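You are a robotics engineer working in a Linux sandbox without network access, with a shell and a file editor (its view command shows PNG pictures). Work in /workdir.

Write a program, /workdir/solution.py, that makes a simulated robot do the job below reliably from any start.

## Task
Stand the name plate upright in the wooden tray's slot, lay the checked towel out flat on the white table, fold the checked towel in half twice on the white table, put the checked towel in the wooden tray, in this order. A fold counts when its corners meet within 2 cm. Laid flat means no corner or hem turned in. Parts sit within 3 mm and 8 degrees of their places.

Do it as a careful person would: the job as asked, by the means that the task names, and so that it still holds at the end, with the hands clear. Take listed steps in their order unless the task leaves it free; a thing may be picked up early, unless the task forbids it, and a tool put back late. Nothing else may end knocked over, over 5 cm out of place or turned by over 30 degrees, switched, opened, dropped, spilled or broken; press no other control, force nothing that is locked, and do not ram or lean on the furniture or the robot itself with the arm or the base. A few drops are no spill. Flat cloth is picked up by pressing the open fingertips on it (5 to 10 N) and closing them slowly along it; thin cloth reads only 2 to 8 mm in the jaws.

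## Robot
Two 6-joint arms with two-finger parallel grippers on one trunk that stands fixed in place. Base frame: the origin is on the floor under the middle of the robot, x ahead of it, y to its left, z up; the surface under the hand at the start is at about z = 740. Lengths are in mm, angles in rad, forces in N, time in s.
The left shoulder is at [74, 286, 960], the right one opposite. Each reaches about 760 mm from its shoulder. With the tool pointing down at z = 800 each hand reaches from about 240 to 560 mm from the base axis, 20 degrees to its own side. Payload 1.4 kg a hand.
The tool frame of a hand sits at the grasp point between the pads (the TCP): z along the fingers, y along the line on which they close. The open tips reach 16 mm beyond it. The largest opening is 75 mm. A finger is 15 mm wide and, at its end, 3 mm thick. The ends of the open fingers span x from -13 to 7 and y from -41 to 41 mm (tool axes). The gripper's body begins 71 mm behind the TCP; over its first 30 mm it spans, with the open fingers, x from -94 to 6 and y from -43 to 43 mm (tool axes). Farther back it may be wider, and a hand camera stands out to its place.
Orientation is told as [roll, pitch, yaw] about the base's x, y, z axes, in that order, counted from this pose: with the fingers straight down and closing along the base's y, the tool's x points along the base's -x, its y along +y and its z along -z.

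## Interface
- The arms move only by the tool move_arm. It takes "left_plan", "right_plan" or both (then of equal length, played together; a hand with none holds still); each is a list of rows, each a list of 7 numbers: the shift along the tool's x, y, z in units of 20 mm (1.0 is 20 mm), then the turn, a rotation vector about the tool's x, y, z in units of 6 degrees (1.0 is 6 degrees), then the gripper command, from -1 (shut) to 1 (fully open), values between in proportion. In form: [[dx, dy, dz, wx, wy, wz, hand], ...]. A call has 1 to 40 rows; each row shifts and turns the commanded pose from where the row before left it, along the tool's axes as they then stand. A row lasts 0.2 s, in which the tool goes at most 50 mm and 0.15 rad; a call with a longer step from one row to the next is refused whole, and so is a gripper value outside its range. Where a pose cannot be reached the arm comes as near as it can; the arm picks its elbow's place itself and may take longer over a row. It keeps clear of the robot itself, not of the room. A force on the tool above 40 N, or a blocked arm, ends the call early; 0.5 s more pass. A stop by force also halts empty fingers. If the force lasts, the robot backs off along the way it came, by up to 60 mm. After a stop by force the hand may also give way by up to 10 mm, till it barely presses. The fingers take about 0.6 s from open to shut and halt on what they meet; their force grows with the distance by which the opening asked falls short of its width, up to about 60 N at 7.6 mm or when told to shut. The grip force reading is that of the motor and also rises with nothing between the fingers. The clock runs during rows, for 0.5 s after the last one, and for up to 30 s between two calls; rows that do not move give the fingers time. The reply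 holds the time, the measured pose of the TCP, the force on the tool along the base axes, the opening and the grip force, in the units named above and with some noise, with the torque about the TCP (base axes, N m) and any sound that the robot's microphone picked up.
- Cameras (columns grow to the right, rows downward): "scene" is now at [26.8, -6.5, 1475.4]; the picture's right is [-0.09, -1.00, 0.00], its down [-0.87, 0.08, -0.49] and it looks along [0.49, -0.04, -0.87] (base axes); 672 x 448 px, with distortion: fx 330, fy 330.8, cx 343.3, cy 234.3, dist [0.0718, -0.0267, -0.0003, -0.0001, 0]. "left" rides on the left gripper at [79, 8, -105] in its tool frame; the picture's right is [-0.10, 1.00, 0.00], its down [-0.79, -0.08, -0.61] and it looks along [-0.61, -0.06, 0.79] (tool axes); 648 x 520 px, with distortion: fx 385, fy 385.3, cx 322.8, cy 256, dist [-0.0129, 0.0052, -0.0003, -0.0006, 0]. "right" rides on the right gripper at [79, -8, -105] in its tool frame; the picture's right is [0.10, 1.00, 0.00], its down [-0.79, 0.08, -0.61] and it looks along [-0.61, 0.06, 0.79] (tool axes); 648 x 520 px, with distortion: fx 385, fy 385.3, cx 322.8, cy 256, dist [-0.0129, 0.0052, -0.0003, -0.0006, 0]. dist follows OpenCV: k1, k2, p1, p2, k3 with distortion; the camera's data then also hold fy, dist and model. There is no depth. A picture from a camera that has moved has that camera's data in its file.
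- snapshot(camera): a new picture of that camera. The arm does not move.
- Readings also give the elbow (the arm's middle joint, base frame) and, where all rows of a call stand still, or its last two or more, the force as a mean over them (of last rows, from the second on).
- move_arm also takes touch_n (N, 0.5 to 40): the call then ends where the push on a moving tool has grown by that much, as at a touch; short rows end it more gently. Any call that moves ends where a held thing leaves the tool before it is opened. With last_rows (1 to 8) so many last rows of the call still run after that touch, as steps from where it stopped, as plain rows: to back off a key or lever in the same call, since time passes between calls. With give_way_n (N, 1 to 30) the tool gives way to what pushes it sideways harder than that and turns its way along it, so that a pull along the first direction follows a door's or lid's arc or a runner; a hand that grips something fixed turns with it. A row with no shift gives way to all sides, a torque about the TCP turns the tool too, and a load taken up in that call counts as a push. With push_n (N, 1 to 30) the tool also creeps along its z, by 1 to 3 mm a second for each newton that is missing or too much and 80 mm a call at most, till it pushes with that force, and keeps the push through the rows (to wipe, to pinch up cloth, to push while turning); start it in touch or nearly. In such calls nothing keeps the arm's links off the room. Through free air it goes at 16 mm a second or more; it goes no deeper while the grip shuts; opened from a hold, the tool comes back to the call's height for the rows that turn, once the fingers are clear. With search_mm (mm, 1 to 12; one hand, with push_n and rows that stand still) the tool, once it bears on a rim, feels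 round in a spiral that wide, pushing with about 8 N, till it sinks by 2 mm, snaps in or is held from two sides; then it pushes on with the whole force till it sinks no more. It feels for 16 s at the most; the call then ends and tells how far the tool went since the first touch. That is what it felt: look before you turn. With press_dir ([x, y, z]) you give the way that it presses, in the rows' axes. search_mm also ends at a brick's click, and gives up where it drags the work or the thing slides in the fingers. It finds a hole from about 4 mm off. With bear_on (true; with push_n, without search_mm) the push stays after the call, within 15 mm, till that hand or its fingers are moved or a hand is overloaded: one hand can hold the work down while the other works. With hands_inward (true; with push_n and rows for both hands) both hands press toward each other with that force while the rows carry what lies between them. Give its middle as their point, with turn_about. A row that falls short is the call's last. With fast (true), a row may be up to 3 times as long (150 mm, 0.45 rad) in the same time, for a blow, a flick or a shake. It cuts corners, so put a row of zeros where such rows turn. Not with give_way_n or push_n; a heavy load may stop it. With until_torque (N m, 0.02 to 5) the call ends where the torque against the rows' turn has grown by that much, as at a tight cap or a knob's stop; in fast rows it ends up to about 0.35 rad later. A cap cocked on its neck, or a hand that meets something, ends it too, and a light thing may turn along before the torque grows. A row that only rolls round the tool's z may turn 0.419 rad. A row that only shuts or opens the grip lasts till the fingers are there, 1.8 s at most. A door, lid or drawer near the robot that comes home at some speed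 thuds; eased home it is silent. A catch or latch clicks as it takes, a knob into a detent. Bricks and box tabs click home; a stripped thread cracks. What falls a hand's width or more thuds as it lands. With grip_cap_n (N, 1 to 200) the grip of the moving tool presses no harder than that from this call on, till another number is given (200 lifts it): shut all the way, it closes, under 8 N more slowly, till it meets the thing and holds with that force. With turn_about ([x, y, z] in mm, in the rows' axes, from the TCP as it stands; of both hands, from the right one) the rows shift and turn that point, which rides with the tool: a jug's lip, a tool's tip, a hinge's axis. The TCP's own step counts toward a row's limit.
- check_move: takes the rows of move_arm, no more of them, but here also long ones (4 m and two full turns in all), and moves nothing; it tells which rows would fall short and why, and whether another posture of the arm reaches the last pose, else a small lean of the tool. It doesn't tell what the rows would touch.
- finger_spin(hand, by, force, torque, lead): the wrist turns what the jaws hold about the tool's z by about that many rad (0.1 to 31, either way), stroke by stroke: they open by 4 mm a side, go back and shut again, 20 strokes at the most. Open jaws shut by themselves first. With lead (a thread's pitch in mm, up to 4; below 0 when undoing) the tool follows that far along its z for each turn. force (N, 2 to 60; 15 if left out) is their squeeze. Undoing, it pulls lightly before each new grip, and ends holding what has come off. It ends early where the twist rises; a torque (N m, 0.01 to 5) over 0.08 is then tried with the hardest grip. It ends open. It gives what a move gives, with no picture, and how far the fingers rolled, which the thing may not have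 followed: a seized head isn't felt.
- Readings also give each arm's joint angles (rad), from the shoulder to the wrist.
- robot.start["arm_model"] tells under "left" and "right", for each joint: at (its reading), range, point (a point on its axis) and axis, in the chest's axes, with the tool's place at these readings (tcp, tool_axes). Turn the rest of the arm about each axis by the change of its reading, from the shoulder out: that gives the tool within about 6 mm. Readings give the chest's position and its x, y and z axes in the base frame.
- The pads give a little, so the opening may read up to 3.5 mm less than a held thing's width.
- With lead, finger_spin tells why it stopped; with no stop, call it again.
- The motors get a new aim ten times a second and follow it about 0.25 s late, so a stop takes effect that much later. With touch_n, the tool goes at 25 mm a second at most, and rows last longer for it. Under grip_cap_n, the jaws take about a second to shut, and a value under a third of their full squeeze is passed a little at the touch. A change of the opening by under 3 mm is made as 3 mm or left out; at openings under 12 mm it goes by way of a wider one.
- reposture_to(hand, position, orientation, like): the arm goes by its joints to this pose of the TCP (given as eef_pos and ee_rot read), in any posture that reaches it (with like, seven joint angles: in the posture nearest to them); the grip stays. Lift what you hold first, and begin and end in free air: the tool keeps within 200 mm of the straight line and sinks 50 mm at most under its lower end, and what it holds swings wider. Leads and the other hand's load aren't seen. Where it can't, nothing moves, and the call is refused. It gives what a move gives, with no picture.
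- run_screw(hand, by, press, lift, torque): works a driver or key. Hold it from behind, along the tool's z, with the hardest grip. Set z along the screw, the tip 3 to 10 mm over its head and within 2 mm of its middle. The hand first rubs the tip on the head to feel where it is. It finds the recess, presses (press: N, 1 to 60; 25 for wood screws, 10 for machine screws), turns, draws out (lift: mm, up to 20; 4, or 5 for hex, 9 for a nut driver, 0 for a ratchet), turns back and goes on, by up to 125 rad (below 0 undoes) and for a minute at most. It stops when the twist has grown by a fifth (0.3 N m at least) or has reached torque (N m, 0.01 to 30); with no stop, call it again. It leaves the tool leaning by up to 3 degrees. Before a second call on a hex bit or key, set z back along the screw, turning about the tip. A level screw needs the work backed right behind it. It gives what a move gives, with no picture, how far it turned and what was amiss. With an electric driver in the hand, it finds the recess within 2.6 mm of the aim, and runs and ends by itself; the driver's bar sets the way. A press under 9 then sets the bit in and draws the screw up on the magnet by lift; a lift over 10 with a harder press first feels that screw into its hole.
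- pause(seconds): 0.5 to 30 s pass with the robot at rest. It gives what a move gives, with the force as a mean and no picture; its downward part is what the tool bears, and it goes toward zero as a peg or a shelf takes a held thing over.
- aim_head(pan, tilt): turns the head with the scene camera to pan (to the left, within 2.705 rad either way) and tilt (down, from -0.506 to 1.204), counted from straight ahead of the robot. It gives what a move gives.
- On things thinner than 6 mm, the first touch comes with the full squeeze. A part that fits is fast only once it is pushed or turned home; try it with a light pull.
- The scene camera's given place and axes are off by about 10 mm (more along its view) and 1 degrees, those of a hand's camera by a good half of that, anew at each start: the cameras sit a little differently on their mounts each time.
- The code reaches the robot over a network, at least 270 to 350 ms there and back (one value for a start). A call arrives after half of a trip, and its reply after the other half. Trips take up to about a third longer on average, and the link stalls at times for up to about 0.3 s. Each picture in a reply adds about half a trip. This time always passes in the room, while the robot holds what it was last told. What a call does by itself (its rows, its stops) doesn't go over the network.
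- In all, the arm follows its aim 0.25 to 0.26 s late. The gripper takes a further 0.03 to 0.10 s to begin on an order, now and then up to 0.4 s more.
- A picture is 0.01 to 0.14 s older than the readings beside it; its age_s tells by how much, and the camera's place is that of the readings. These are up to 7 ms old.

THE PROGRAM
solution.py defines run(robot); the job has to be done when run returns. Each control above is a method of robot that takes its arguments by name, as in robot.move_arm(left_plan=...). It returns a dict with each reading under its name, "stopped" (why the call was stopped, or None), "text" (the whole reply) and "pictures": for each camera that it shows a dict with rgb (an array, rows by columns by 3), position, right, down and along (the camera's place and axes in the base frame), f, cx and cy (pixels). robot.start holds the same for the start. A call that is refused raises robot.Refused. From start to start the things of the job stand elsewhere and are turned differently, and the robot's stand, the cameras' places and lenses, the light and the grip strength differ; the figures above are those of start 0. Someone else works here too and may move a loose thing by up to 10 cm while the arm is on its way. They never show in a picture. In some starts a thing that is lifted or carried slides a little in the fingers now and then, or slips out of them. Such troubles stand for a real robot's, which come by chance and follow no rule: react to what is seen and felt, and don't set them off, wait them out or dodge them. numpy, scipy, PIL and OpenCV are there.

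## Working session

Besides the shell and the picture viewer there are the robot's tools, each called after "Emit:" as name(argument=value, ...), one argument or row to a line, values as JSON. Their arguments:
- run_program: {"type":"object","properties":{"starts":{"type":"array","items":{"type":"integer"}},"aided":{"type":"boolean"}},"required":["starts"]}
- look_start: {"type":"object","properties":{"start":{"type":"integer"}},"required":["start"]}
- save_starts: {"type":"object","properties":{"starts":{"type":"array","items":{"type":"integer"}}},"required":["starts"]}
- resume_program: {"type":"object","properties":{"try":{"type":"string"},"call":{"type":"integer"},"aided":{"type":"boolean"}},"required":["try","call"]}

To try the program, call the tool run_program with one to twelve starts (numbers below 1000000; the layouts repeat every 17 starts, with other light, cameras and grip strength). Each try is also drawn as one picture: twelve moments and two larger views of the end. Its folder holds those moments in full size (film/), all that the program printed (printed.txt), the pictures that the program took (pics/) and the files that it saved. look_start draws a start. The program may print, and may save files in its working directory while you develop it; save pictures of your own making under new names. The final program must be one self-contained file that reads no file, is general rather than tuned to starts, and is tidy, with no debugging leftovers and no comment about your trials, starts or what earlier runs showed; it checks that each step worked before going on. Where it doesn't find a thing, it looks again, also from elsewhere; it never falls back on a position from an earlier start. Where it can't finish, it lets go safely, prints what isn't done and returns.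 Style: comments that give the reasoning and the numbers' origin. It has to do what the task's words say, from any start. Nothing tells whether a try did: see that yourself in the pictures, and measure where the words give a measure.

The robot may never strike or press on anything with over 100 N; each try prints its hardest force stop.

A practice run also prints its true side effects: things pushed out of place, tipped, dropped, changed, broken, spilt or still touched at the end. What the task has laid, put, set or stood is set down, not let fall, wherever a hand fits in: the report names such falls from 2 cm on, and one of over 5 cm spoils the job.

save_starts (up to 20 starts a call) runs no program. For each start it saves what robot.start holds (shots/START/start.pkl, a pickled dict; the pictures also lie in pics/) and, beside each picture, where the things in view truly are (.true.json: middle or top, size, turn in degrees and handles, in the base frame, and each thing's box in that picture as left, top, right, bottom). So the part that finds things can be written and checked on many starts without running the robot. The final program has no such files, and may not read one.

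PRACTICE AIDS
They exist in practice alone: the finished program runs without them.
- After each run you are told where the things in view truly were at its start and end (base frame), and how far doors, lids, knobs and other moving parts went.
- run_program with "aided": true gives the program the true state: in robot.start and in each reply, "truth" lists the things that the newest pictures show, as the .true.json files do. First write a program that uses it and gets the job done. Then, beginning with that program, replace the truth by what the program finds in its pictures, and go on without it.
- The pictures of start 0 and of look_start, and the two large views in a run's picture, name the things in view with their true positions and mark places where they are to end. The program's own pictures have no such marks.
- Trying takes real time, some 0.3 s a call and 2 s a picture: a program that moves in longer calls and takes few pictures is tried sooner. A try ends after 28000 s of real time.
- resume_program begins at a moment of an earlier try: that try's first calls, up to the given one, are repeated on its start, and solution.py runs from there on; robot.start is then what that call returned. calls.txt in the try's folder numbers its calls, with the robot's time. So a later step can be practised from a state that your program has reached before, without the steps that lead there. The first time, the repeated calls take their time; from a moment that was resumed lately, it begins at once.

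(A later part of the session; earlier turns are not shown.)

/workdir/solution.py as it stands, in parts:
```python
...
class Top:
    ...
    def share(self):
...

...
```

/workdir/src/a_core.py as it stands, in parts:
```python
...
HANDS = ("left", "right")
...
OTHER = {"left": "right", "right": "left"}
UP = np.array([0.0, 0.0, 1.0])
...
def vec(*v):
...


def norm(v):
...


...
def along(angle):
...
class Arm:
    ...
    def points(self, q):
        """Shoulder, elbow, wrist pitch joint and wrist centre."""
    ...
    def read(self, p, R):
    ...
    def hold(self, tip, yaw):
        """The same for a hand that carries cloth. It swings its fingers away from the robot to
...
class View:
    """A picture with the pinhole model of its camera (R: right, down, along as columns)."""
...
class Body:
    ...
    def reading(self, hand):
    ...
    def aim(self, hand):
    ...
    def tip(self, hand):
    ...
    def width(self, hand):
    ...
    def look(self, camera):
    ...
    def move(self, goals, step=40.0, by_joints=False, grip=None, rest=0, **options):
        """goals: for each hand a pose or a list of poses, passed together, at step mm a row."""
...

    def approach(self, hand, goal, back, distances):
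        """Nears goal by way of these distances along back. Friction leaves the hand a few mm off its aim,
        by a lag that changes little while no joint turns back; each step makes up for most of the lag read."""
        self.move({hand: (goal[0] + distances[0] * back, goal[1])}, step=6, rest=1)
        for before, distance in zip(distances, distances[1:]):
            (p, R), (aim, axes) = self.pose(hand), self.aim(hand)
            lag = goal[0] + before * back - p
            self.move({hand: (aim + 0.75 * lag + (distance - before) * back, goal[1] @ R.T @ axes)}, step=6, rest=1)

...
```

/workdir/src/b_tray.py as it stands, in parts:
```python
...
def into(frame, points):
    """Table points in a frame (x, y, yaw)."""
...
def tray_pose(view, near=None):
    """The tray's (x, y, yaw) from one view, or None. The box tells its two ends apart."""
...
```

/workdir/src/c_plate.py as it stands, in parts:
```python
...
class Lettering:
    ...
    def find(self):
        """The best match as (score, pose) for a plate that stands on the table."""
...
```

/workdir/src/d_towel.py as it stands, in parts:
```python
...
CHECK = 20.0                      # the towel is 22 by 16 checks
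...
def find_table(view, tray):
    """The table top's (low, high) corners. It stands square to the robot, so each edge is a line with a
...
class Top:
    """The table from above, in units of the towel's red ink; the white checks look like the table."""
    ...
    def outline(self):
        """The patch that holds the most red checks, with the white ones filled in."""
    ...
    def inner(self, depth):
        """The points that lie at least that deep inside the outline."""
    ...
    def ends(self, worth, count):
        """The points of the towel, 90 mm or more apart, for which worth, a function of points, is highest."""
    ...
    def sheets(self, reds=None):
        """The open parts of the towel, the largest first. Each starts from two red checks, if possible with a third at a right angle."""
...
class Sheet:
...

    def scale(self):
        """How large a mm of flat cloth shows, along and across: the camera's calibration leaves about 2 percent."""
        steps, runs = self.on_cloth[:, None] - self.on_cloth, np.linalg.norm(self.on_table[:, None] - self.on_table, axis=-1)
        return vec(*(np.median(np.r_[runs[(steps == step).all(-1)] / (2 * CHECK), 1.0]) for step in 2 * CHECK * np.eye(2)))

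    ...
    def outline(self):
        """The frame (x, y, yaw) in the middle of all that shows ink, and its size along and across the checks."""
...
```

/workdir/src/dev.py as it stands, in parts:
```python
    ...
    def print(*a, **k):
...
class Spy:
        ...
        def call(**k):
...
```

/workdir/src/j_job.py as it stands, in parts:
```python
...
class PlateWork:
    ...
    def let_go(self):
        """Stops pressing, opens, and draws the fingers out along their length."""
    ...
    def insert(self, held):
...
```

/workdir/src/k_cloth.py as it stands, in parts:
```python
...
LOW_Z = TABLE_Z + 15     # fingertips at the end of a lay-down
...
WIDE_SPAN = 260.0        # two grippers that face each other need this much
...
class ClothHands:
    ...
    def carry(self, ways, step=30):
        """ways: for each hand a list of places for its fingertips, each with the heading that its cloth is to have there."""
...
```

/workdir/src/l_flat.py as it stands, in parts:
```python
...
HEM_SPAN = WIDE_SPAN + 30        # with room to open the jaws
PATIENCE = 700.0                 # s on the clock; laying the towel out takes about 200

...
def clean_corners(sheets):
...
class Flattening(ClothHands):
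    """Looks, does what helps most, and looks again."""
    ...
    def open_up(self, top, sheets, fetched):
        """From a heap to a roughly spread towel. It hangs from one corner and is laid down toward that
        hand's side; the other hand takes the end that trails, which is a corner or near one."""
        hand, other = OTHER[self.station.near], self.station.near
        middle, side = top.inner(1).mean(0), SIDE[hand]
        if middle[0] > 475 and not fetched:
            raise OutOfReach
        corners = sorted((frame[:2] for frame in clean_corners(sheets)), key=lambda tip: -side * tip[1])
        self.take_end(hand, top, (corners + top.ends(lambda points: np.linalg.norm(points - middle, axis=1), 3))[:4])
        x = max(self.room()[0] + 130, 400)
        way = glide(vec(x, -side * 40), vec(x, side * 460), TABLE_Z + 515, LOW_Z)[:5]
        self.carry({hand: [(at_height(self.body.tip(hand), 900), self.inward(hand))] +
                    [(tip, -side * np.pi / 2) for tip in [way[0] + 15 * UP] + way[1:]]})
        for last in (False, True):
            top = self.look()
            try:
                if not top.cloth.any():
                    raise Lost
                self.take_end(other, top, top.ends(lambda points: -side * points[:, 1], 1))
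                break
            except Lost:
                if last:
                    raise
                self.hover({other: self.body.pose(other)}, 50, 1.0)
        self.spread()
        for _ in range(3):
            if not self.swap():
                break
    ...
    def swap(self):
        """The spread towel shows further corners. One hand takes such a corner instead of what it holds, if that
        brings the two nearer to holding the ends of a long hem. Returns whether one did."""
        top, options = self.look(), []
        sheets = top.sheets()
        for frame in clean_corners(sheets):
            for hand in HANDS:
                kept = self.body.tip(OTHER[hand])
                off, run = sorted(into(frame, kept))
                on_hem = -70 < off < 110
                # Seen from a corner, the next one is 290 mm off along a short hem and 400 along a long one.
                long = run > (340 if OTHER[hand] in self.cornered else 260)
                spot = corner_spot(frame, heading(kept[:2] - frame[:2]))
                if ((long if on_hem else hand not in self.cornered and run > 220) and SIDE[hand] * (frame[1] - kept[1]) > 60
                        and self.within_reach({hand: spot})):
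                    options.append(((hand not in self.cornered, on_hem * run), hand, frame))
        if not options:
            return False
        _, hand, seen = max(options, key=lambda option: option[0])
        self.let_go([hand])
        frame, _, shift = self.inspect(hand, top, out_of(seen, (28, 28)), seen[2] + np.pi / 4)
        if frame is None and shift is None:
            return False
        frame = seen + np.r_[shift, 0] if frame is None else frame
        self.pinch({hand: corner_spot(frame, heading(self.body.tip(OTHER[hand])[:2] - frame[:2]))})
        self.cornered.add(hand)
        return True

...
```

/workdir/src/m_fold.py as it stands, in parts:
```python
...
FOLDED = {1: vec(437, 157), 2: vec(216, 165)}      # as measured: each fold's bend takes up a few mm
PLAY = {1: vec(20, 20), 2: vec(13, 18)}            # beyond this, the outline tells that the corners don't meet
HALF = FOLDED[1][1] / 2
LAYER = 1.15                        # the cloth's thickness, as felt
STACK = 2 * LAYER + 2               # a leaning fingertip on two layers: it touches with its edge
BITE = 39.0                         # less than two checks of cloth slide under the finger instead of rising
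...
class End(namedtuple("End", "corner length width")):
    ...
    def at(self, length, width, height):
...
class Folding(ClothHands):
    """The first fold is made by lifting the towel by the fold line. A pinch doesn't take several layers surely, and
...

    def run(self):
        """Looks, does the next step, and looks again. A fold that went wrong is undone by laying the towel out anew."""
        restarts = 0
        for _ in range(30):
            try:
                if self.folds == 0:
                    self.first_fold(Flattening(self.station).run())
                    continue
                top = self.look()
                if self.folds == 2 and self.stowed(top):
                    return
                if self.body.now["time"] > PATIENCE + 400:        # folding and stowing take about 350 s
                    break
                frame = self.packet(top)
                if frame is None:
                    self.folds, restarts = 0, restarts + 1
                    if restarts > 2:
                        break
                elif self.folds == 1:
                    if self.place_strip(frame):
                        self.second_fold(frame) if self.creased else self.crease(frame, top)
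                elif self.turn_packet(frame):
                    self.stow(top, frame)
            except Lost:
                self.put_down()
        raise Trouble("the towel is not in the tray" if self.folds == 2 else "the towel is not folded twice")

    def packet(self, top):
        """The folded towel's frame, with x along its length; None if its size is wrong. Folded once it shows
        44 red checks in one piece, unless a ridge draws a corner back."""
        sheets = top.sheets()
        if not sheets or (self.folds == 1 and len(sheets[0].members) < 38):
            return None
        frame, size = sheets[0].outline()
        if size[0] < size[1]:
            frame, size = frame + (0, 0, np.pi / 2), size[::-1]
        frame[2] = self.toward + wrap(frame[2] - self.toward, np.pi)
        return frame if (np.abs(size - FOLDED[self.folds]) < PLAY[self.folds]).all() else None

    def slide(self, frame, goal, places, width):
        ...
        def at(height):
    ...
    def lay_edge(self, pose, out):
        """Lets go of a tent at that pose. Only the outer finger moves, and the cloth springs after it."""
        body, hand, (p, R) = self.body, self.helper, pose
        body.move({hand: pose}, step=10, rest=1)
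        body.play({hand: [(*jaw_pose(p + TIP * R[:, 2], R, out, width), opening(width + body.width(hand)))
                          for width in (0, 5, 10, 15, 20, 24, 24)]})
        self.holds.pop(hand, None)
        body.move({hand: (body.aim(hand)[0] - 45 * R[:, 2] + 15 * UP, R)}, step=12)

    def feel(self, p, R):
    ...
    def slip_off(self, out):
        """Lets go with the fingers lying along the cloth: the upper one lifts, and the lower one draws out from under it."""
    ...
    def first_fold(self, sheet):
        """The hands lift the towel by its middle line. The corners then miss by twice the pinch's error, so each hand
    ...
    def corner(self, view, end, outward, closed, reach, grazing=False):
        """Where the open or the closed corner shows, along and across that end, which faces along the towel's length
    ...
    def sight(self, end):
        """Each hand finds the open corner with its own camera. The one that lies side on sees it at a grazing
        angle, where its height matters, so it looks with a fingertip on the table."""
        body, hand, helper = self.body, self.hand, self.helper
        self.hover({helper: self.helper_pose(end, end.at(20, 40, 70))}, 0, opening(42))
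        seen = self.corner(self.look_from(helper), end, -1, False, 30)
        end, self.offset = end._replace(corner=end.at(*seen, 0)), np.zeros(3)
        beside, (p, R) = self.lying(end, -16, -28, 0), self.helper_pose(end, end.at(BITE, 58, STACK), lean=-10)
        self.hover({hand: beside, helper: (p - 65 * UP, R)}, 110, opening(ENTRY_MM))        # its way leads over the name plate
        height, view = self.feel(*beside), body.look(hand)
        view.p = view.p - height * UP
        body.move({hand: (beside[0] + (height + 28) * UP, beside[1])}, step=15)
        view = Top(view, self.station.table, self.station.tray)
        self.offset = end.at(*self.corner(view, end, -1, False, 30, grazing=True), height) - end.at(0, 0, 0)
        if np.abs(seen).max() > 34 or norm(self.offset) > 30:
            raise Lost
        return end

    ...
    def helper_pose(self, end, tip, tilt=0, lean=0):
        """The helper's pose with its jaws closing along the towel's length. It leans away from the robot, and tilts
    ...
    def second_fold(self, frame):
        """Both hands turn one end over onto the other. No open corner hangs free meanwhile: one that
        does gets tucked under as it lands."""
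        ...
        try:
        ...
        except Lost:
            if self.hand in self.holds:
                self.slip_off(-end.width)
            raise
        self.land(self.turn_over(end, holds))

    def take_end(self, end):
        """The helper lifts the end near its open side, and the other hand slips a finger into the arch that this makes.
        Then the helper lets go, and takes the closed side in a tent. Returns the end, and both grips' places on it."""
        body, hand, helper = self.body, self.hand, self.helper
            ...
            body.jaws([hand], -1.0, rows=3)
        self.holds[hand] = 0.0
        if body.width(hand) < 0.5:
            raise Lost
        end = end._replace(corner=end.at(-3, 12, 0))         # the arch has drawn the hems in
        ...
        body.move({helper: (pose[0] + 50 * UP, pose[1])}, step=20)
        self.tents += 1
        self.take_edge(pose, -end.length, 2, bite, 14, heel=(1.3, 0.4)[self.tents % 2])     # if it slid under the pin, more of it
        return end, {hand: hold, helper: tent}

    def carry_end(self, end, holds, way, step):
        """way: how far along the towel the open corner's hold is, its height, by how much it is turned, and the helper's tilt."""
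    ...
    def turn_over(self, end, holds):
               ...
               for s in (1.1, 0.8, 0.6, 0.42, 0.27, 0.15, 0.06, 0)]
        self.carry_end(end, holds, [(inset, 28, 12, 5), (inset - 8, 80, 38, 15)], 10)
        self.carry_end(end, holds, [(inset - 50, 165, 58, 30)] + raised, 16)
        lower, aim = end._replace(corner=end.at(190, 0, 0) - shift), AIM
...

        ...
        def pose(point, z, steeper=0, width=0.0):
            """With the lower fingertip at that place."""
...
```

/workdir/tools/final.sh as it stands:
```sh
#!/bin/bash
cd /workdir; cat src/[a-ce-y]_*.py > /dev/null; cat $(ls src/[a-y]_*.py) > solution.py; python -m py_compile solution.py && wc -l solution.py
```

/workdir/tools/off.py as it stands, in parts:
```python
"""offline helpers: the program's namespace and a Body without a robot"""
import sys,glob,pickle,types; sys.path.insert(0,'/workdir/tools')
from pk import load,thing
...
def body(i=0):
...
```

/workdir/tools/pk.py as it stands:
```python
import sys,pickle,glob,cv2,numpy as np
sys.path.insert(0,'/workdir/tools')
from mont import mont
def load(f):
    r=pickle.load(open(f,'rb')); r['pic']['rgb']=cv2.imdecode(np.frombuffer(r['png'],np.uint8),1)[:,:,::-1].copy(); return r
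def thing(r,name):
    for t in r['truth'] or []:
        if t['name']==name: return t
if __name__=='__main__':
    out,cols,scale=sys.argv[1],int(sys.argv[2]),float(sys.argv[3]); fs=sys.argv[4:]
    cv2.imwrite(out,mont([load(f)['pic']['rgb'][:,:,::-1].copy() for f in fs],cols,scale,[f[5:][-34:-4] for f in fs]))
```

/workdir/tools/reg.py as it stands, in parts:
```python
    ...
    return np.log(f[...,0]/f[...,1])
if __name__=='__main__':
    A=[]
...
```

View /workdir/tmp/b.png

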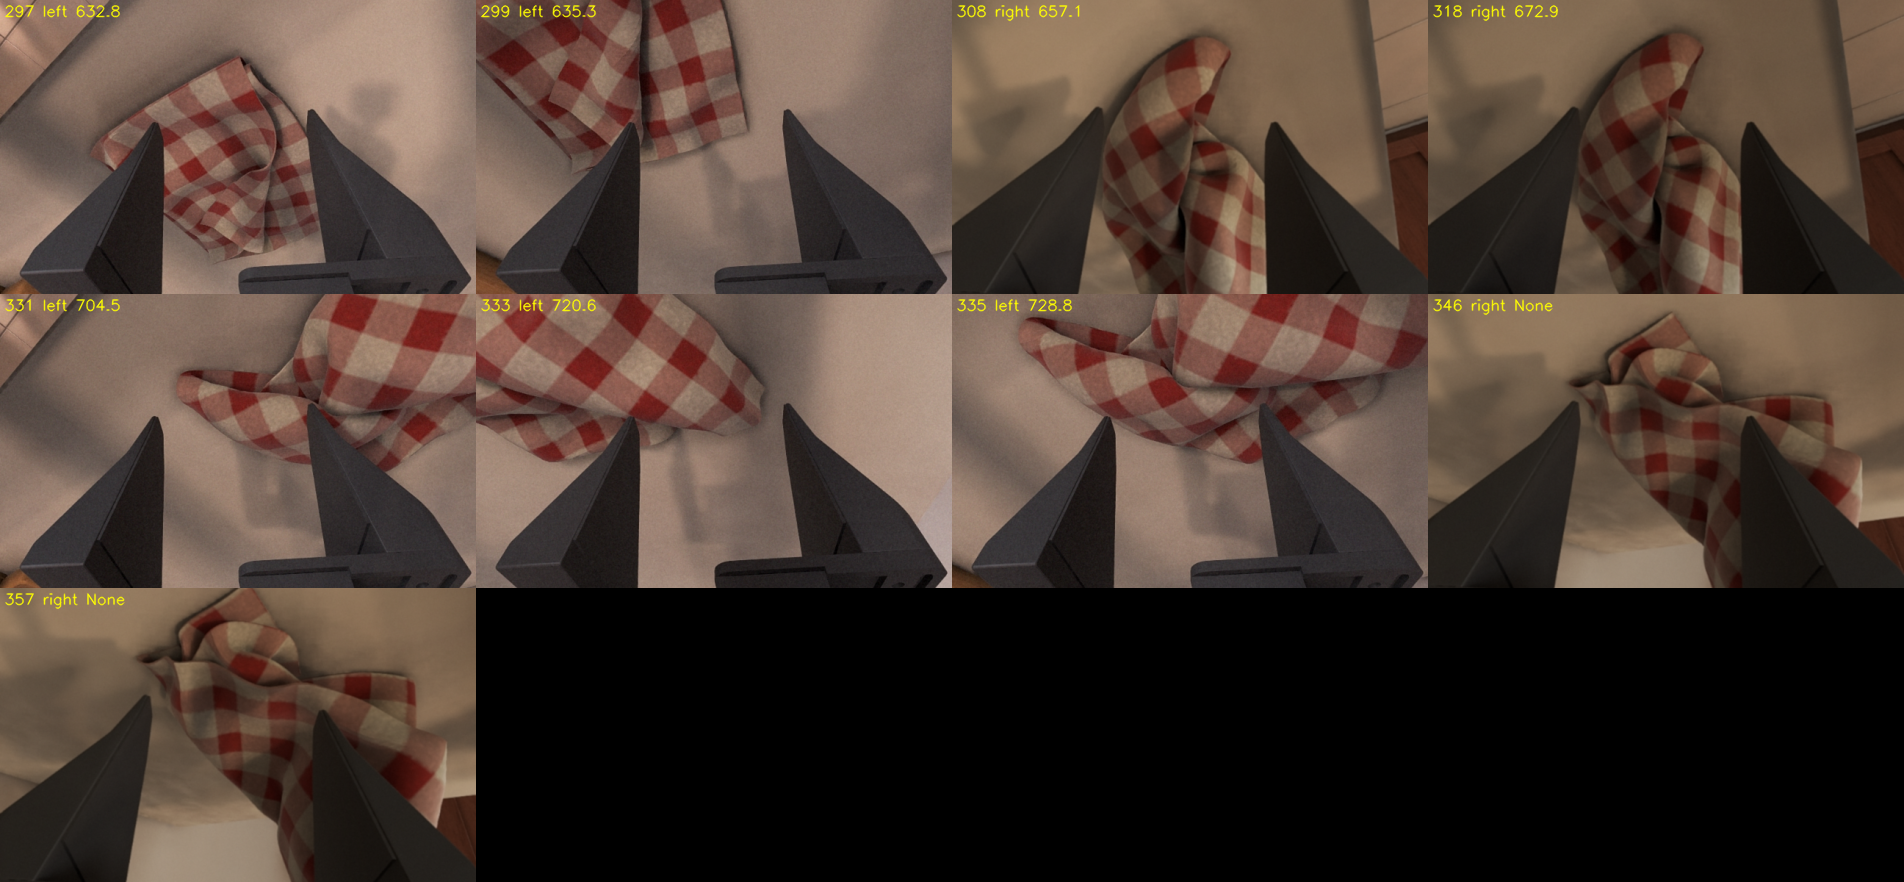

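```bash
cd /workdir; cat > tools/dur.py <<'E'
import glob,numpy as np
for s in (3012,8016,9003,1003,2007,4016,5004,6008,7012,10007,11013):
    fs=sorted(glob.glob(f'runs/152_start{s}/pics/*.png'))[3:]; seq=''.join(f.split('_')[-1][0] for f in fs)
    L=[l.split() for l in open(f'runs/152_start{s}/calls.txt') if l[0].isdigit()]
    t=np.array([float(l[1]) for l in L]); snaps=[i for i,l in enumerate(L) if l[3]=='snapshot']
    k=seq.find('slrlss',22)
    assert len(snaps)==len(seq),(len(snaps),len(seq))
    a,b=snaps[k+1],snaps[k+5]
    print('%5d'%s,' '.join(('|' if L[i][3]=='snapshot' else ('R' if L[i][3]!='move_arm' else '')+'%.1f'%(t[i]-t[i-1])) for i in range(a,b+1)))
E
python3 tools/dur.py
```

```text
 3012 | 4.5 3.1 | 1.7 1.7 2.2 1.4 3.4 2.6 5.0 1.7 2.2 1.1 1.4 R1.2 2.1 3.1 | 1.5 1.7 2.3 1.3 3.7 3.0 3.5 | 7.0 |
 8016 | 4.5 2.9 | 1.5 1.7 2.2 1.2 3.4 2.6 4.8 1.5 2.2 1.0 1.4 2.0 3.0 | 1.6 1.6 2.2 1.2 1.2 1.0 3.6 3.0 3.4 | 7.3 |
 9003 | 4.5 3.0 | 1.6 1.7 2.2 1.2 3.4 2.7 4.4 1.6 2.2 1.9 1.5 2.0 3.0 | 1.3 1.7 2.3 1.3 3.6 3.0 3.3 | 7.0 |
 1003 | 4.5 3.1 | 1.6 1.8 2.2 1.3 1.0 3.5 2.7 4.4 3.8 1.7 2.5 1.9 1.4 2.1 3.1 | 1.5 1.6 2.3 2.7 1.2 3.7 3.0 3.3 | 7.2 |
 2007 | 4.7 3.0 | 1.5 1.7 2.3 1.2 3.5 2.6 4.6 1.0 7.1 1.8 1.7 R1.1 2.0 3.0 | 1.5 1.7 2.3 1.2 3.6 3.2 3.3 | 7.4 |
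 4016 | 4.4 3.1 | 1.7 1.8 2.3 1.3 3.5 2.7 4.6 1.8 2.3 1.9 1.5 2.0 3.2 | 1.6 1.7 2.2 1.5 1.1 3.7 2.9 3.3 | 6.9 |
 5004 | 4.6 3.1 | 1.6 1.8 2.3 2.6 1.5 1.1 3.5 2.6 4.9 1.7 2.3 1.8 1.8 2.1 3.0 | 1.5 1.7 2.2 2.7 1.3 1.0 3.8 3.1 3.3 | 7.4 |
 6008 | 4.6 3.0 | 1.6 2.1 2.3 1.2 1.0 3.4 2.7 4.8 1.6 2.3 1.0 1.5 R1.1 2.1 3.1 | 1.5 1.6 2.2 1.2 3.8 3.0 3.3 | 7.1 |
 7012 | 4.3 3.1 | 1.6 1.7 2.3 1.3 1.0 3.5 2.7 4.5 1.7 2.3 1.0 1.6 R1.0 2.1 3.1 | 1.5 1.7 2.3 2.7 1.2 1.3 3.7 3.1 3.3 | 7.1 |
10007 | 4.2 3.0 | 1.6 1.6 2.4 3.4 2.7 4.6 1.6 2.2 1.8 1.4 2.0 3.0 | 1.4 1.6 2.2 1.2 1.0 3.6 3.1 3.4 | 6.9 |
11013 | 4.6 3.0 | 1.6 1.8 2.2 1.3 1.0 3.5 2.7 4.6 1.7 2.2 1.3 1.4 2.1 3.1 | 1.5 1.7 2.2 2.7 1.3 1.2 1.1 3.6 3.0 3.3 | 7.4 |
```

```bash
cd /workdir; cat > tools/sw.py <<'E'
import sys,json,glob; sys.path.insert(0,'/workdir/tools')
from off import *
def pic(f):
    d=json.load(open(f[:-4]+'.json')); d['rgb']=cv2.imread(f)[:,:,::-1]; return View(d)
def scene(s):
    fs=sorted(glob.glob(f'/workdir/runs/152_start{s}/pics/*.png'))[3:]; seq=''.join(f.split('_')[-1][0] for f in fs)
    v=pic(fs[0]); tray=tray_pose(v); table=find_table(v,tray)
    return fs,seq,lambda f: Top(pic(f),table,tray)
if __name__=='__main__':
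  for s in (3012,8016,9003,1003,2007,4016,5004,6008,7012,10007,11013):
    fs,seq,top=scene(s); k=seq.find('slrlss',22); j=k+4
    while j<len(seq) and seq[j]=='s': j+=1
    out=[]
    for f in [fs[k]]+fs[j-3:j]:
        t=top(f); sh=t.sheets()
        if not sh: continue
        fr,size=sh[0].outline()
        if size[0]<size[1]: fr,size=fr+(0,0,np.pi/2),size[::-1]
        r=into(fr,sh[0].on_table)
        out.append(f"{f[-13:-10]} n={len(sh[0].members)} size={size.round()} across={np.percentile(r[:,1],(5,95)).round()}")
    print(s,' | '.join(out))
E
python3 tools/sw.py
```

```text
3012 218 n=44 size=[435. 166.] across=[-68.  51.] | 265 n=20 size=[213. 168.] across=[-50.  66.] | 272 n=20 size=[213. 170.] across=[-47.  70.] | 278 n=20 size=[216. 172.] across=[-47.  70.]
8016 224 n=44 size=[433. 166.] across=[-69.  52.] | 286 n=9 size=[221. 173.] across=[-33.  64.] | 294 n=14 size=[220. 190.] across=[-78.  71.] | 295 n=14 size=[221. 189.] across=[-78.  70.]
9003 219 n=44 size=[440. 167.] across=[-68.  53.] | 265 n=20 size=[217. 178.] across=[-55.  64.] | 271 n=20 size=[224. 176.] across=[-60.  58.] | 277 n=20 size=[224. 176.] across=[-60.  57.]
1003 223 n=44 size=[434. 166.] across=[-67.  51.] | 267 n=20 size=[217. 162.] across=[-51.  63.] | 273 n=20 size=[215. 164.] across=[-48.  66.] | 281 n=20 size=[216. 166.] across=[-48.  67.]
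2007 257 n=44 size=[433. 163.] across=[-70.  49.] | 305 n=20 size=[210. 159.] across=[-64.  56.] | 311 n=20 size=[214. 158.] across=[-64.  55.] | 317 n=20 size=[212. 153.] across=[-63.  56.]
4016 247 n=44 size=[433. 163.] across=[-67.  50.] | 279 n=16 size=[215. 156.] across=[-50.  63.] | 289 n=20 size=[210. 159.] across=[-56.  61.] | 295 n=20 size=[209. 160.] across=[-63.  52.]
5004 223 n=44 size=[435. 165.] across=[-69.  52.] | 258 n=14 size=[214. 166.] across=[-46.  66.] | 268 n=20 size=[216. 168.] across=[-67.  50.] | 274 n=21 size=[220. 168.] across=[-71.  48.]
6008 228 n=44 size=[434. 164.] across=[-50.  68.] | 276 n=20 size=[214. 164.] across=[-66.  50.] | 284 n=20 size=[206. 169.] across=[-48.  68.] | 290 n=20 size=[206. 169.] across=[-48.  69.]
7012 224 n=43 size=[429. 166.] across=[-51.  69.] | 264 n=10 size=[209. 155.] across=[-51.  48.] | 274 n=20 size=[211. 165.] across=[-64.  52.] | 280 n=20 size=[218. 169.] across=[-69.  48.]
10007 237 n=44 size=[436. 167.] across=[-71.  52.] | 278 n=20 size=[218. 168.] across=[-51.  64.] | 285 n=21 size=[217. 169.] across=[-69.  49.] | 291 n=23 size=[219. 170.] across=[-70.  75.]
11013 228 n=44 size=[437. 164.] across=[-69.  49.] | 273 n=20 size=[220. 169.] across=[-50.  66.] | 281 n=20 size=[218. 170.] across=[-70.  48.] | 287 n=20 size=[217. 171.] across=[-70.  48.]
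```

```bash
cd /workdir; sed -n 1,107p src/dev.py | grep -n -i -B2 -A12 "def __getattr__" | head -60; grep -h -i -E "short|stop" runs/15[01]_*/log.txt | sed -E 's/[0-9.]+/N/g' | cut -c1-260 | sort | uniq -c | sort -rn | head -20; echo; grep -A14 -m1 "   end " runs/151_start81/log.txt | cut -c1-330; grep -A14 -m1 "   end " runs/150_start36/log.txt | cut -c1-330
```

```text
18-        self.last = robot.start
19-
20:    def __getattr__(self, name):
21-        f = getattr(self._r, name)
22-        def call(**k):
23-            t0 = _time.time()
24-            r = f(**k); self.n += 1
25-            if r.get('truth'): self.truth = r['truth']
26-            if 'left_eef_pos' in r: self.last = r
27-            if name != 'snapshot' and r.get('stopped') and 'touch_n' not in k and not self.v: print('#%d STOPPED %s' % (self.n, r['stopped'][:100]), [np.round(r[h + '_wrist_force']) for h in HANDS])
28-            if V.get('trace') and name == 'move_arm' and self.thing('checked towel'):
29-                print('#%d' % self.n, ' '.join('%d,%d,%d' % (c[0], c[1], c[2] - 741) for c in self.thing('checked towel')['own_corners']), '|', ' '.join('%d,%d,%d w%.1f' % (*r[h + '_eef_pos'], r[h + '_grip_width']) for h in HANDS))
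30-            if name == 'snapshot':
31-                rec = dict(pic=r['pictures'][k['camera']], truth=r.get('truth'), cam=k['camera'], state={a: b for a, b in self.last.items() if a not in ('pictures', 'text', 'truth', 'arm_model')})
32-                rec['pic'] = dict(rec['pic']); rec['png'] = cv2.imencode('.png', rec['pic'].pop('rgb')[:, :, ::-1])[1].tobytes()
      2 #N STOPPED stopped in row N (right hand): the force on the tool passed its limit at N N (the readings are fro [array([-N, -N, -N]), array([N, N, N])]
      2    w [N, N] fell short
      1 #N STOPPED stopped in row N (right hand): the held thing left the tool; the commanded pose is now the measured  [array([-N,  N,  N]), array([-N,  N,  N])]
      1 #N STOPPED stopped in row N (right hand): the force on the tool passed its limit at N N (the readings are from [array([-N, -N,  N]), array([-N, -N,  N])]
      1 #N STOPPED stopped in row N (right hand): the force on the tool passed its limit at N N (the readings are from [array([-N,  N,  N]), array([N, N, N])]
      1 #N STOPPED stopped in row N (right hand): the force on the tool passed its limit at N N (the readings are from [array([-N,  N,  N]), array([-N,  N, -N])]
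      1 #N STOPPED stopped in row N (right hand): the force on the tool passed its limit at N N (the readings are from [array([ N, -N,  N]), array([-N,  N,  N])]
      1 #N STOPPED stopped in row N (right hand): the force on the tool passed its limit at N N (the readings are fro [array([N, N, N]), array([-N,  N,  N])]
      1 #N STOPPED stopped in row N (right hand): the force on the tool passed its limit at N N (the readings are fro [array([N, N, N]), array([ N, -N, -N])]
      1 #N STOPPED stopped in row N (right hand): the force on the tool passed its limit at N N (the readings are fro [array([ N,  N, -N]), array([ N, -N, -N])]
      1 #N STOPPED stopped in row N (left hand): the held thing left the tool; the commanded pose is now the measured  [array([ N,  N, -N]), array([-N, -N, -N])]
      1 #N STOPPED stopped in row N (left hand): the arm was blocked (hand on the other arm); the commanded pose is now [array([ N,  N, -N]), array([N, N, N])]
      1 #N STOPPED stopped in row N (left hand): the arm was blocked (forearm on the other arm); the commanded pose is [array([-N,  N, -N]), array([N, N, N])]

   end [ 5.2 -5.3] [-0.7  3.2  1.2]
   miss [ 7.9 -2.2 -0. ]
   miss [ 0.2 -2.2 -0. ]
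   level l 0.04
#284 edge 2.8 [1.2 1.2 0.4] [ 12.1 -13.9  18.7]
#287 t675 FOLD [387.  10.] 103.0 [ 78. -50.  28. 658.] under true 420,-17,0 424,-29,1 19,-35,77 33,-18,51 z [14, 0, 51, 61] 78 gaps [11, 34, 390, 411, 408, 393]
#292 t683 FOLD [387.  10.] 103.0 [ 77. -51. 416. 660.] lying true 420,-17,0 424,-29,1 -5,-21,30 26,-11,29 z [14, 0, 30, 8] 30 gaps [11, 33, 395, 431, 427, 399]
#294 t686 FOLD [387.  10.] 103.0 [ 29. -46. 416. 658.] slid true 420,-17,0 424,-29,1 -8,-16,17 25,-6,19 z [14, 0, 17, 7] 19 gaps [11, 34, 396, 432, 428, 400]
#296 t690 FOLD [387.  10.] 103.0 [ 24. -35. 416.  28.] faces true 420,-17,0 424,-29,1 -5,-18,23 29,-9,27 z [14, 0, 23, 8] 27 gaps [11, 36, 392, 430, 426, 396]
   hold [27.8 19.9] [ 38.5 114.6]
   miss [ 7.5 -1.9  0. ]
   miss [0.1 1.1 0. ]
   level l 0.20
   level l 0.05
#303 edge 5.2 [ 5.5 -5.2  0.6] [ 17.8 -21.1  22.2]
   end [-4.6 -3.2] [ 8.   3.1 -0.2]
   miss [ 1.2 -0.   0. ]
   level l -0.18
   level l 0.10
#205 edge 3.8 [ 6.6 -3.9 -0.5] [  9.6 -16.7  20.1]
#208 t465 FOLD [407. -28.] 103.0 [ 89. -48.  35. 655.] under true 33,-48,58 26,-40,57 440,8,3 434,5,0 z [1, 3, 57, 55] 77 gaps [10, 7, 408, 420, 414, 415]
#213 t472 FOLD [407. -28.] 103.0 [ 86. -48. 423. 658.] lying true 8,-27,3 12,-28,14 440,8,3 434,5,0 z [1, 3, 3, 1] 39 gaps [11, 7, 427, 429, 433, 423]
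#215 t475 FOLD [407. -28.] 103.0 [ 38. -48. 423. 658.] slid true 5,-20,10 4,-14,14 440,8,3 434,5,0 z [1, 3, 14, 2] 26 gaps [7, 7, 430, 436, 436, 430]
#217 t478 FOLD [407. -28.] 103.0 [ 32. -35. 423.  24.] faces true 6,-19,18 8,-8,28 440,8,3 434,5,0 z [1, 3, 28, 9] 28 gaps [14, 7, 429, 432, 435, 427]
   hold [27.2 30.1] [ 37.9 141.3]
   miss [-8.2 -8.2  0. ]
   miss [-2.4 -0.2  0. ]
   level l -0.25
   level l -0.14
   level l -0.18
```

```bash
cd /workdir; python3 - <<'E'
import re
def sub(f,a,b):
    s=open(f).read(); assert s.count(a)==1,(f,a,s.count(a)); open(f,'w').write(s.replace(a,b))
m='src/m_fold.py'
sub(m,'''        body.move({hand: (body.aim(hand)[0] - 45 * R[:, 2] + 15 * UP, R)}, step=12)
''','''        clear = body.aim(hand)[0] - 45 * R[:, 2] + 15 * UP
        for away in (0, 10, 20, 30):        # fingers that haven't risen would drag the cloth along with their next move
            if body.reaches(hand, (clear + away * out, R), 12):
                return
''')
sub('src/a_core.py','''    def approach(self, hand, goal, back, distances):''','''    def reaches(self, hand, goal, step):
        """A move through free air; returns whether the hand got there. If not, a row has fallen short and ended the call."""
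        self.move({hand: goal}, step=step)
        if norm(self.pose(hand)[0] - goal[0]) < 16:       # friction and sag leave up to 10 mm
            return True
        self.told[hand] = self.reading(hand)
        return False

    def approach(self, hand, goal, back, distances):''')
sub(m,'''        """The folded towel's frame, with x along its length; None if its size is wrong. Folded once it shows
        44 red checks in one piece, unless a ridge draws a corner back."""
        sheets = top.sheets()
        if not sheets or (self.folds == 1 and len(sheets[0].members) < 38):
            return None
''','''        """The folded towel's frame, with x along its length; None if its size is wrong or its top layer doesn't cover it."""
        sheets = top.sheets()
        if not sheets or len(sheets[0].members) < FEWEST[self.folds]:
            return None
''')
sub(m,'''        return frame if (np.abs(size - FOLDED[self.folds]) < PLAY[self.folds]).all() else None
''','''        # The outer rows of red checks belong 10 and 30 mm from the sides; the layers below may show by 14 mm.
        margins = np.sort(size[1] / 2 + np.percentile(into(frame, sheets[0].on_table)[:, 1], (5, 95)) * (1, -1))
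        covered = self.folds == 1 or (margins < (24, 44)).all()
        return frame if covered and (np.abs(size - FOLDED[self.folds]) < PLAY[self.folds]).all() else None
''')
sub(m,'''HALF = FOLDED[1][1] / 2
''','''FEWEST = {1: 38, 2: 15}                            # of the 44 or 20 red checks on top, in one piece: a ridge parts them
HALF = FOLDED[1][1] / 2
''')
sub(m,'''STACK = 2 * LAYER + 2 ''','''BOTH_LAYERS = 1.6                   # held by their faces, two layers read 1.8 to 3.1 mm
STACK = 2 * LAYER + 2 ''')
sub(m,'''        restarts = 0
        for _ in range(30):
            try:
                if self.folds == 0:
                    self.first_fold(Flattening(self.station).run())
''','''        restarts, lead = 0, None
        for _ in range(40):
            try:
                if self.folds == 0:
                    self.first_fold(Flattening(self.station).run(lead))
''')
sub(m,'''PATIENCE + 400:        # folding and stowing take about 350 s''','''PATIENCE + 340:        # what folding and stowing take''')
sub(m,'''                    self.folds, restarts = 0, restarts + 1
''','''                    self.folds, restarts = 0, restarts + 1
                    lead = along(self.toward - self.side * np.pi / 4)[:2]       # to the open corner
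''')
sub(m,'''                self.slip_off(-end.width)
            raise
''','''                self.slip_off(-end.width)
            if self.helper in self.holds:
                self.let_go([self.helper])
            raise
''')
sub(m,'''        Then the helper lets go, and takes the closed side in a tent. Returns the end, and both grips' places on it."""''',
'''        Then the helper lets go, and takes the closed side in a tent. A short lift, from which the end can
        still be laid back, tries both grips. Returns the end, and the grips' places on it."""''')
sub(m,'''        self.holds[hand] = 0.0
        if body.width(hand) < 0.5:
''','''        self.holds[hand] = 0.0
        if body.width(hand) < BOTH_LAYERS:
''')
sub(m,'''        return end, {hand: hold, helper: tent}
''','''        holds, lift = {hand: hold, helper: tent}, [(hold[0], 28, 12, 5), (hold[0] - 8, 80, 38, 15)]
        self.carry_end(end, holds, lift, 10)
        if body.width(hand) < BOTH_LAYERS or body.width(helper) < 0.5:
            self.carry_end(end, holds, lift[:1], 10)
            raise Lost
        return end, holds
''')
sub(m,'''        self.carry_end(end, holds, [(inset, 28, 12, 5), (inset - 8, 80, 38, 15)], 10)
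''','')
l='src/l_flat.py'
sub(l,'PATIENCE = 700.0 ','PATIENCE = 740.0 ')
sub(l,'''    def run(self):
        self.before, self.stalls, fetched''','''    def run(self, lead=None):
        self.lead = lead                                           # the direction in which a corner is known to lie
        self.before, self.stalls, fetched''')
sub(l,'''        self.take_end(hand, top, (corners + top.ends(lambda points: np.linalg.norm(points - middle, axis=1), 3))[:4])
''','''        ends = (corners + top.ends(lambda points: np.linalg.norm(points - middle, axis=1), 3))[:4]
        lead, self.lead = self.lead, None
        self.take_end(hand, top, ends if lead is None else top.ends(lambda points: points @ lead, 1))
''')
sub(l,'''                self.take_end(other, top, top.ends(lambda points: -side * points[:, 1], 1))
''','''                ends = top.ends(lambda points: -side * points[:, 1], 1)
                if norm(ends[0] - self.body.tip(hand)[:2]) < WIDE_SPAN - 30:
                    # No room for the other hand: the towel hangs doubled, so it is taken up by the trailing end instead.
                    self.lead = vec(0, -side)
                    self.carry({hand: [(tip, -side * np.pi / 2) for tip in way[5:7]]})
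                    return self.let_go([hand])
                self.take_end(other, top, ends)
''')
sub(l,'''TABLE_Z + 515, LOW_Z)[:5]''','''TABLE_Z + 515, LOW_Z)''')
sub(l,'''[way[0] + 15 * UP] + way[1:]]})''','''[way[0] + 15 * UP] + way[1:5]]})''')
sub(l,'''        brings the two nearer to holding the ends of a long hem. Returns whether one did."""
        top, options = self.look(), []
        sheets = top.sheets()
        for frame in clean_corners(sheets):
''','''        brings the two nearer to holding the ends of a long hem. A hem that runs under another layer comes last:
        lifted, it has that layer hanging over it. Returns whether a hand took a corner."""
        top, options = self.look(), []
        for sheet, frame in ((sheet, frame) for sheet in top.sheets() for frame in clean_corners([sheet])):
''')
sub(l,'''                    options.append(((hand not in self.cornered, on_hem * run), hand, frame))
''','''                    bare = sheet.shown(frame, kept) > run / 2
                    options.append(((bare, hand not in self.cornered, on_hem * run), hand, frame))
''')
sub('src/d_towel.py','''    def scale(self):''','''    def shown(self, frame, toward):
        """How far red checks show along that hem of a corner which runs toward the given point."""
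        axis, checks = np.argmax(into(frame, toward)), into(frame, self.on_table)
        return checks[checks[:, 1 - axis] < 2.5 * CHECK, axis].max(initial=0)

    def scale(self):''')
E
cat > tools/sw2.py <<'E'
import sys; sys.path.insert(0,'/workdir/tools')
from sw import *
import re
for s in (12000,3012,8016,9003,1003,2007,4016,5004,6008,7012,10007,11013):
    fs,seq,top=scene(s)
    for m in re.finditer('(?=lsrs[lr])',seq):
        k=m.start()
        t0=top(fs[k+1]); e=t0.ends(lambda p:-p[:,1],1)
        t=top(fs[k+3]); P=t.inner(1)
        if not len(P): continue
        far=P[P[:,0]>P[:,0].max()-90]
        tips={'left':far[far[:,1].argmax()],'right':far[far[:,1].argmin()]}
        out=[]
        for sh in t.sheets():
            for fr in clean_corners([sh]):
                for h in HANDS:
                    kept=tips[OTHER[h]]; off,run=sorted(into(fr,kept))
                    if -70<off<110 and run>260: out.append(f"{h} at {fr[:2].round()} run {run:.0f} shown {sh.shown(fr,kept):.0f}")
        print(s,fs[k+3][-13:-10],'took',seq[k+4],'trail',e[0].round(), 'd %.0f'%norm(e[0]-vec(400,246)),'|',' ; '.join(out))
E
python3 tools/sw2.py; grep -n "def into" -A6 src/a_core.py
```

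```text
12000 130 took l trail [380. -86.] d 333 | right at [347.  -9.] run 423 shown 360
12000 185 took r trail [360. -54.] d 303 | left at [343.  64.] run 308 shown 181 ; right at [343.  64.] run 275 shown 232 ; right at [356. -57.] run 360 shown 48
12000 314 took r trail [ 390. -120.] d 366 | right at [371. -57.] run 412 shown 404 ; left at [369. 141.] run 359 shown 69 ; right at [369. 141.] run 260 shown 174
3012 123 took r trail [438. -96.] d 344 | right at [ 347. -111.] run 436 shown 273
8016 130 took r trail [374. -94.] d 341 | right at [365. -68.] run 435 shown 400
8016 316 took r trail [342.  78.] d 178 | 
8016 355 took r trail [422. 108.] d 140 | 
9003 124 took r trail [ 402. -128.] d 374 | right at [397. -59.] run 426 shown 380 ; left at [380. 189.] run 361 shown 124
1003 131 took r trail [ 352. -118.] d 367 | right at [ 346. -105.] run 426 shown 390
2007 164 took r trail [ 388. -128.] d 374 | left at [ 401. -112.] run 266 shown 216 ; right at [ 401. -112.] run 436 shown 356 ; right at [456.  67.] run 265 shown 151
4016 149 took r trail [336. -74.] d 326 | right at [327.  -7.] run 412 shown 340
5004 123 took r trail [378. -94.] d 341 | right at [358. -46.] run 432 shown 279 ; left at [400. 137.] run 367 shown 49 ; right at [400. 137.] run 267 shown 193
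6008 134 took r trail [322. -52.] d 308 | right at [358.  67.] run 424 shown 269
7012 127 took r trail [ 352. -102.] d 351 | right at [ 359. -177.] run 429 shown 386 ; left at [378.  30.] run 310 shown 89
10007 143 took r trail [ 380. -110.] d 357 | left at [388. 206.] run 368 shown 168
11013 132 took r trail [344. -84.] d 335 | left at [367.   0.] run 266 shown 260 ; right at [367.   0.] run 401 shown 353
```

```bash
cd /workdir; python3 - <<'E'
def sub(f,a,b):
    s=open(f).read(); assert s.count(a)==1,(f,a,s.count(a)); open(f,'w').write(s.replace(a,b))
l='src/l_flat.py'; m='src/m_fold.py'
sub(l,'''                    self.carry({hand: [(tip, -side * np.pi / 2) for tip in way[5:7]]})
''','')
sub(l,'''TABLE_Z + 515, LOW_Z)\n''','''TABLE_Z + 515, LOW_Z)[:5]\n''')
sub(l,'''way[1:5]]})''','''way[1:]]})''')
sub(m,'''        self.tents += 1
''','')
sub(m,'''        body, hand, helper = self.body, self.hand, self.helper
        p, R = self.helper_pose(end, end.at(BITE, 58, STACK), lean=-10)
        skid''','''        body, hand, helper = self.body, self.hand, self.helper
        self.tents += 1
        least = BOTH_LAYERS if self.tents < 3 else 0.5        # a harder grip may read less every time
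        p, R = self.helper_pose(end, end.at(BITE, 58, STACK), lean=-10)
        skid''')
sub(m,'''        if body.width(hand) < BOTH_LAYERS:
''','''        if body.width(hand) < least:
''')
sub(m,'''body.width(hand) < BOTH_LAYERS or''','''body.width(hand) < least or''')
E
cat > tools/sw3.py <<'E'
import sys; sys.path.insert(0,'/workdir/tools')
from sw import *
import os
for d in sorted(glob.glob('/workdir/runs/15[012]_*')):
    fs=sorted(glob.glob(d+'/pics/*_scene.png'))[1:]
    if len(fs)<20: print(d,'few'); continue
    v=pic(fs[0]); tray=tray_pose(v); table=find_table(v,tray); out=[]
    me=types.SimpleNamespace(folds=2,toward=0.0)
    for f in fs[-4:]:
        t=Top(pic(f),table,tray); sh=t.sheets()
        if not sh or not 0.15<t.share()<0.33: continue
        fr,size=sh[0].outline()
        if size[0]<size[1]: fr,size=fr+(0,0,np.pi/2),size[::-1]
        mg=np.sort(size[1]/2+np.percentile(into(fr,sh[0].on_table)[:,1],(5,95))*(1,-1))
        out.append(f"{'ok ' if Folding.packet(me,t) is not None else 'REJ'} n{len(sh[0].members)} {size.round()} {mg.round()}")
    print(d[14:],open(d+'/printed.txt').read().strip().split('gaps')[-1][-28:],' | '.join(out),flush=True)
E
(timeout 100 python3 tools/sw3.py > tmp/sw3.txt 2>&1 &) ; bash tools/final.sh; python3 -m pyflakes solution.py 2>/dev/null | head; timeout 60 python3 tools/mock.py 2 2>&1 | tail -8; cat tmp/sw3.txt
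```

```text
2453 solution.py
285 -158 [435.   58.5   0. ] {('slip_off:2126', 'right'): (0.02, 43.0, 32.0), ('<lambda>:37', 'right'): (0.24, 27.0, 39.0), ('slip_under:2132', 'right'): (0.22, 30.0, 30.0), ('carry_end:2322', 'right'): (0.14, 14.0, 34.0), ('slip_off:2127', 'right'): (0.17, 68.0, 36.0)}
235 -358 [402.   58.5   0. ] {('<lambda>:37', 'right'): (0.13, 27.0, 35.0), ('sight:2207', 'right'): (0.2, 41.0, 37.0), ('slip_under:2132', 'right'): (0.24, 30.0, 27.0)}
150_start34  [4, 4, 12, 12, 14, 9]'] ok  n20 [206. 161.] [14. 22.] | ok  n20 [212. 165.] [13. 28.] | ok  n20 [211. 166.] [12. 30.]
150_start36  [34, 7, 47, 16, 49, 13]'] REJ n10 [231. 182.] [35. 75.] | REJ n12 [232. 180.] [35. 41.] | REJ n22 [222. 179.] [28. 36.] | REJ n18 [240. 190.] [30. 48.]
```

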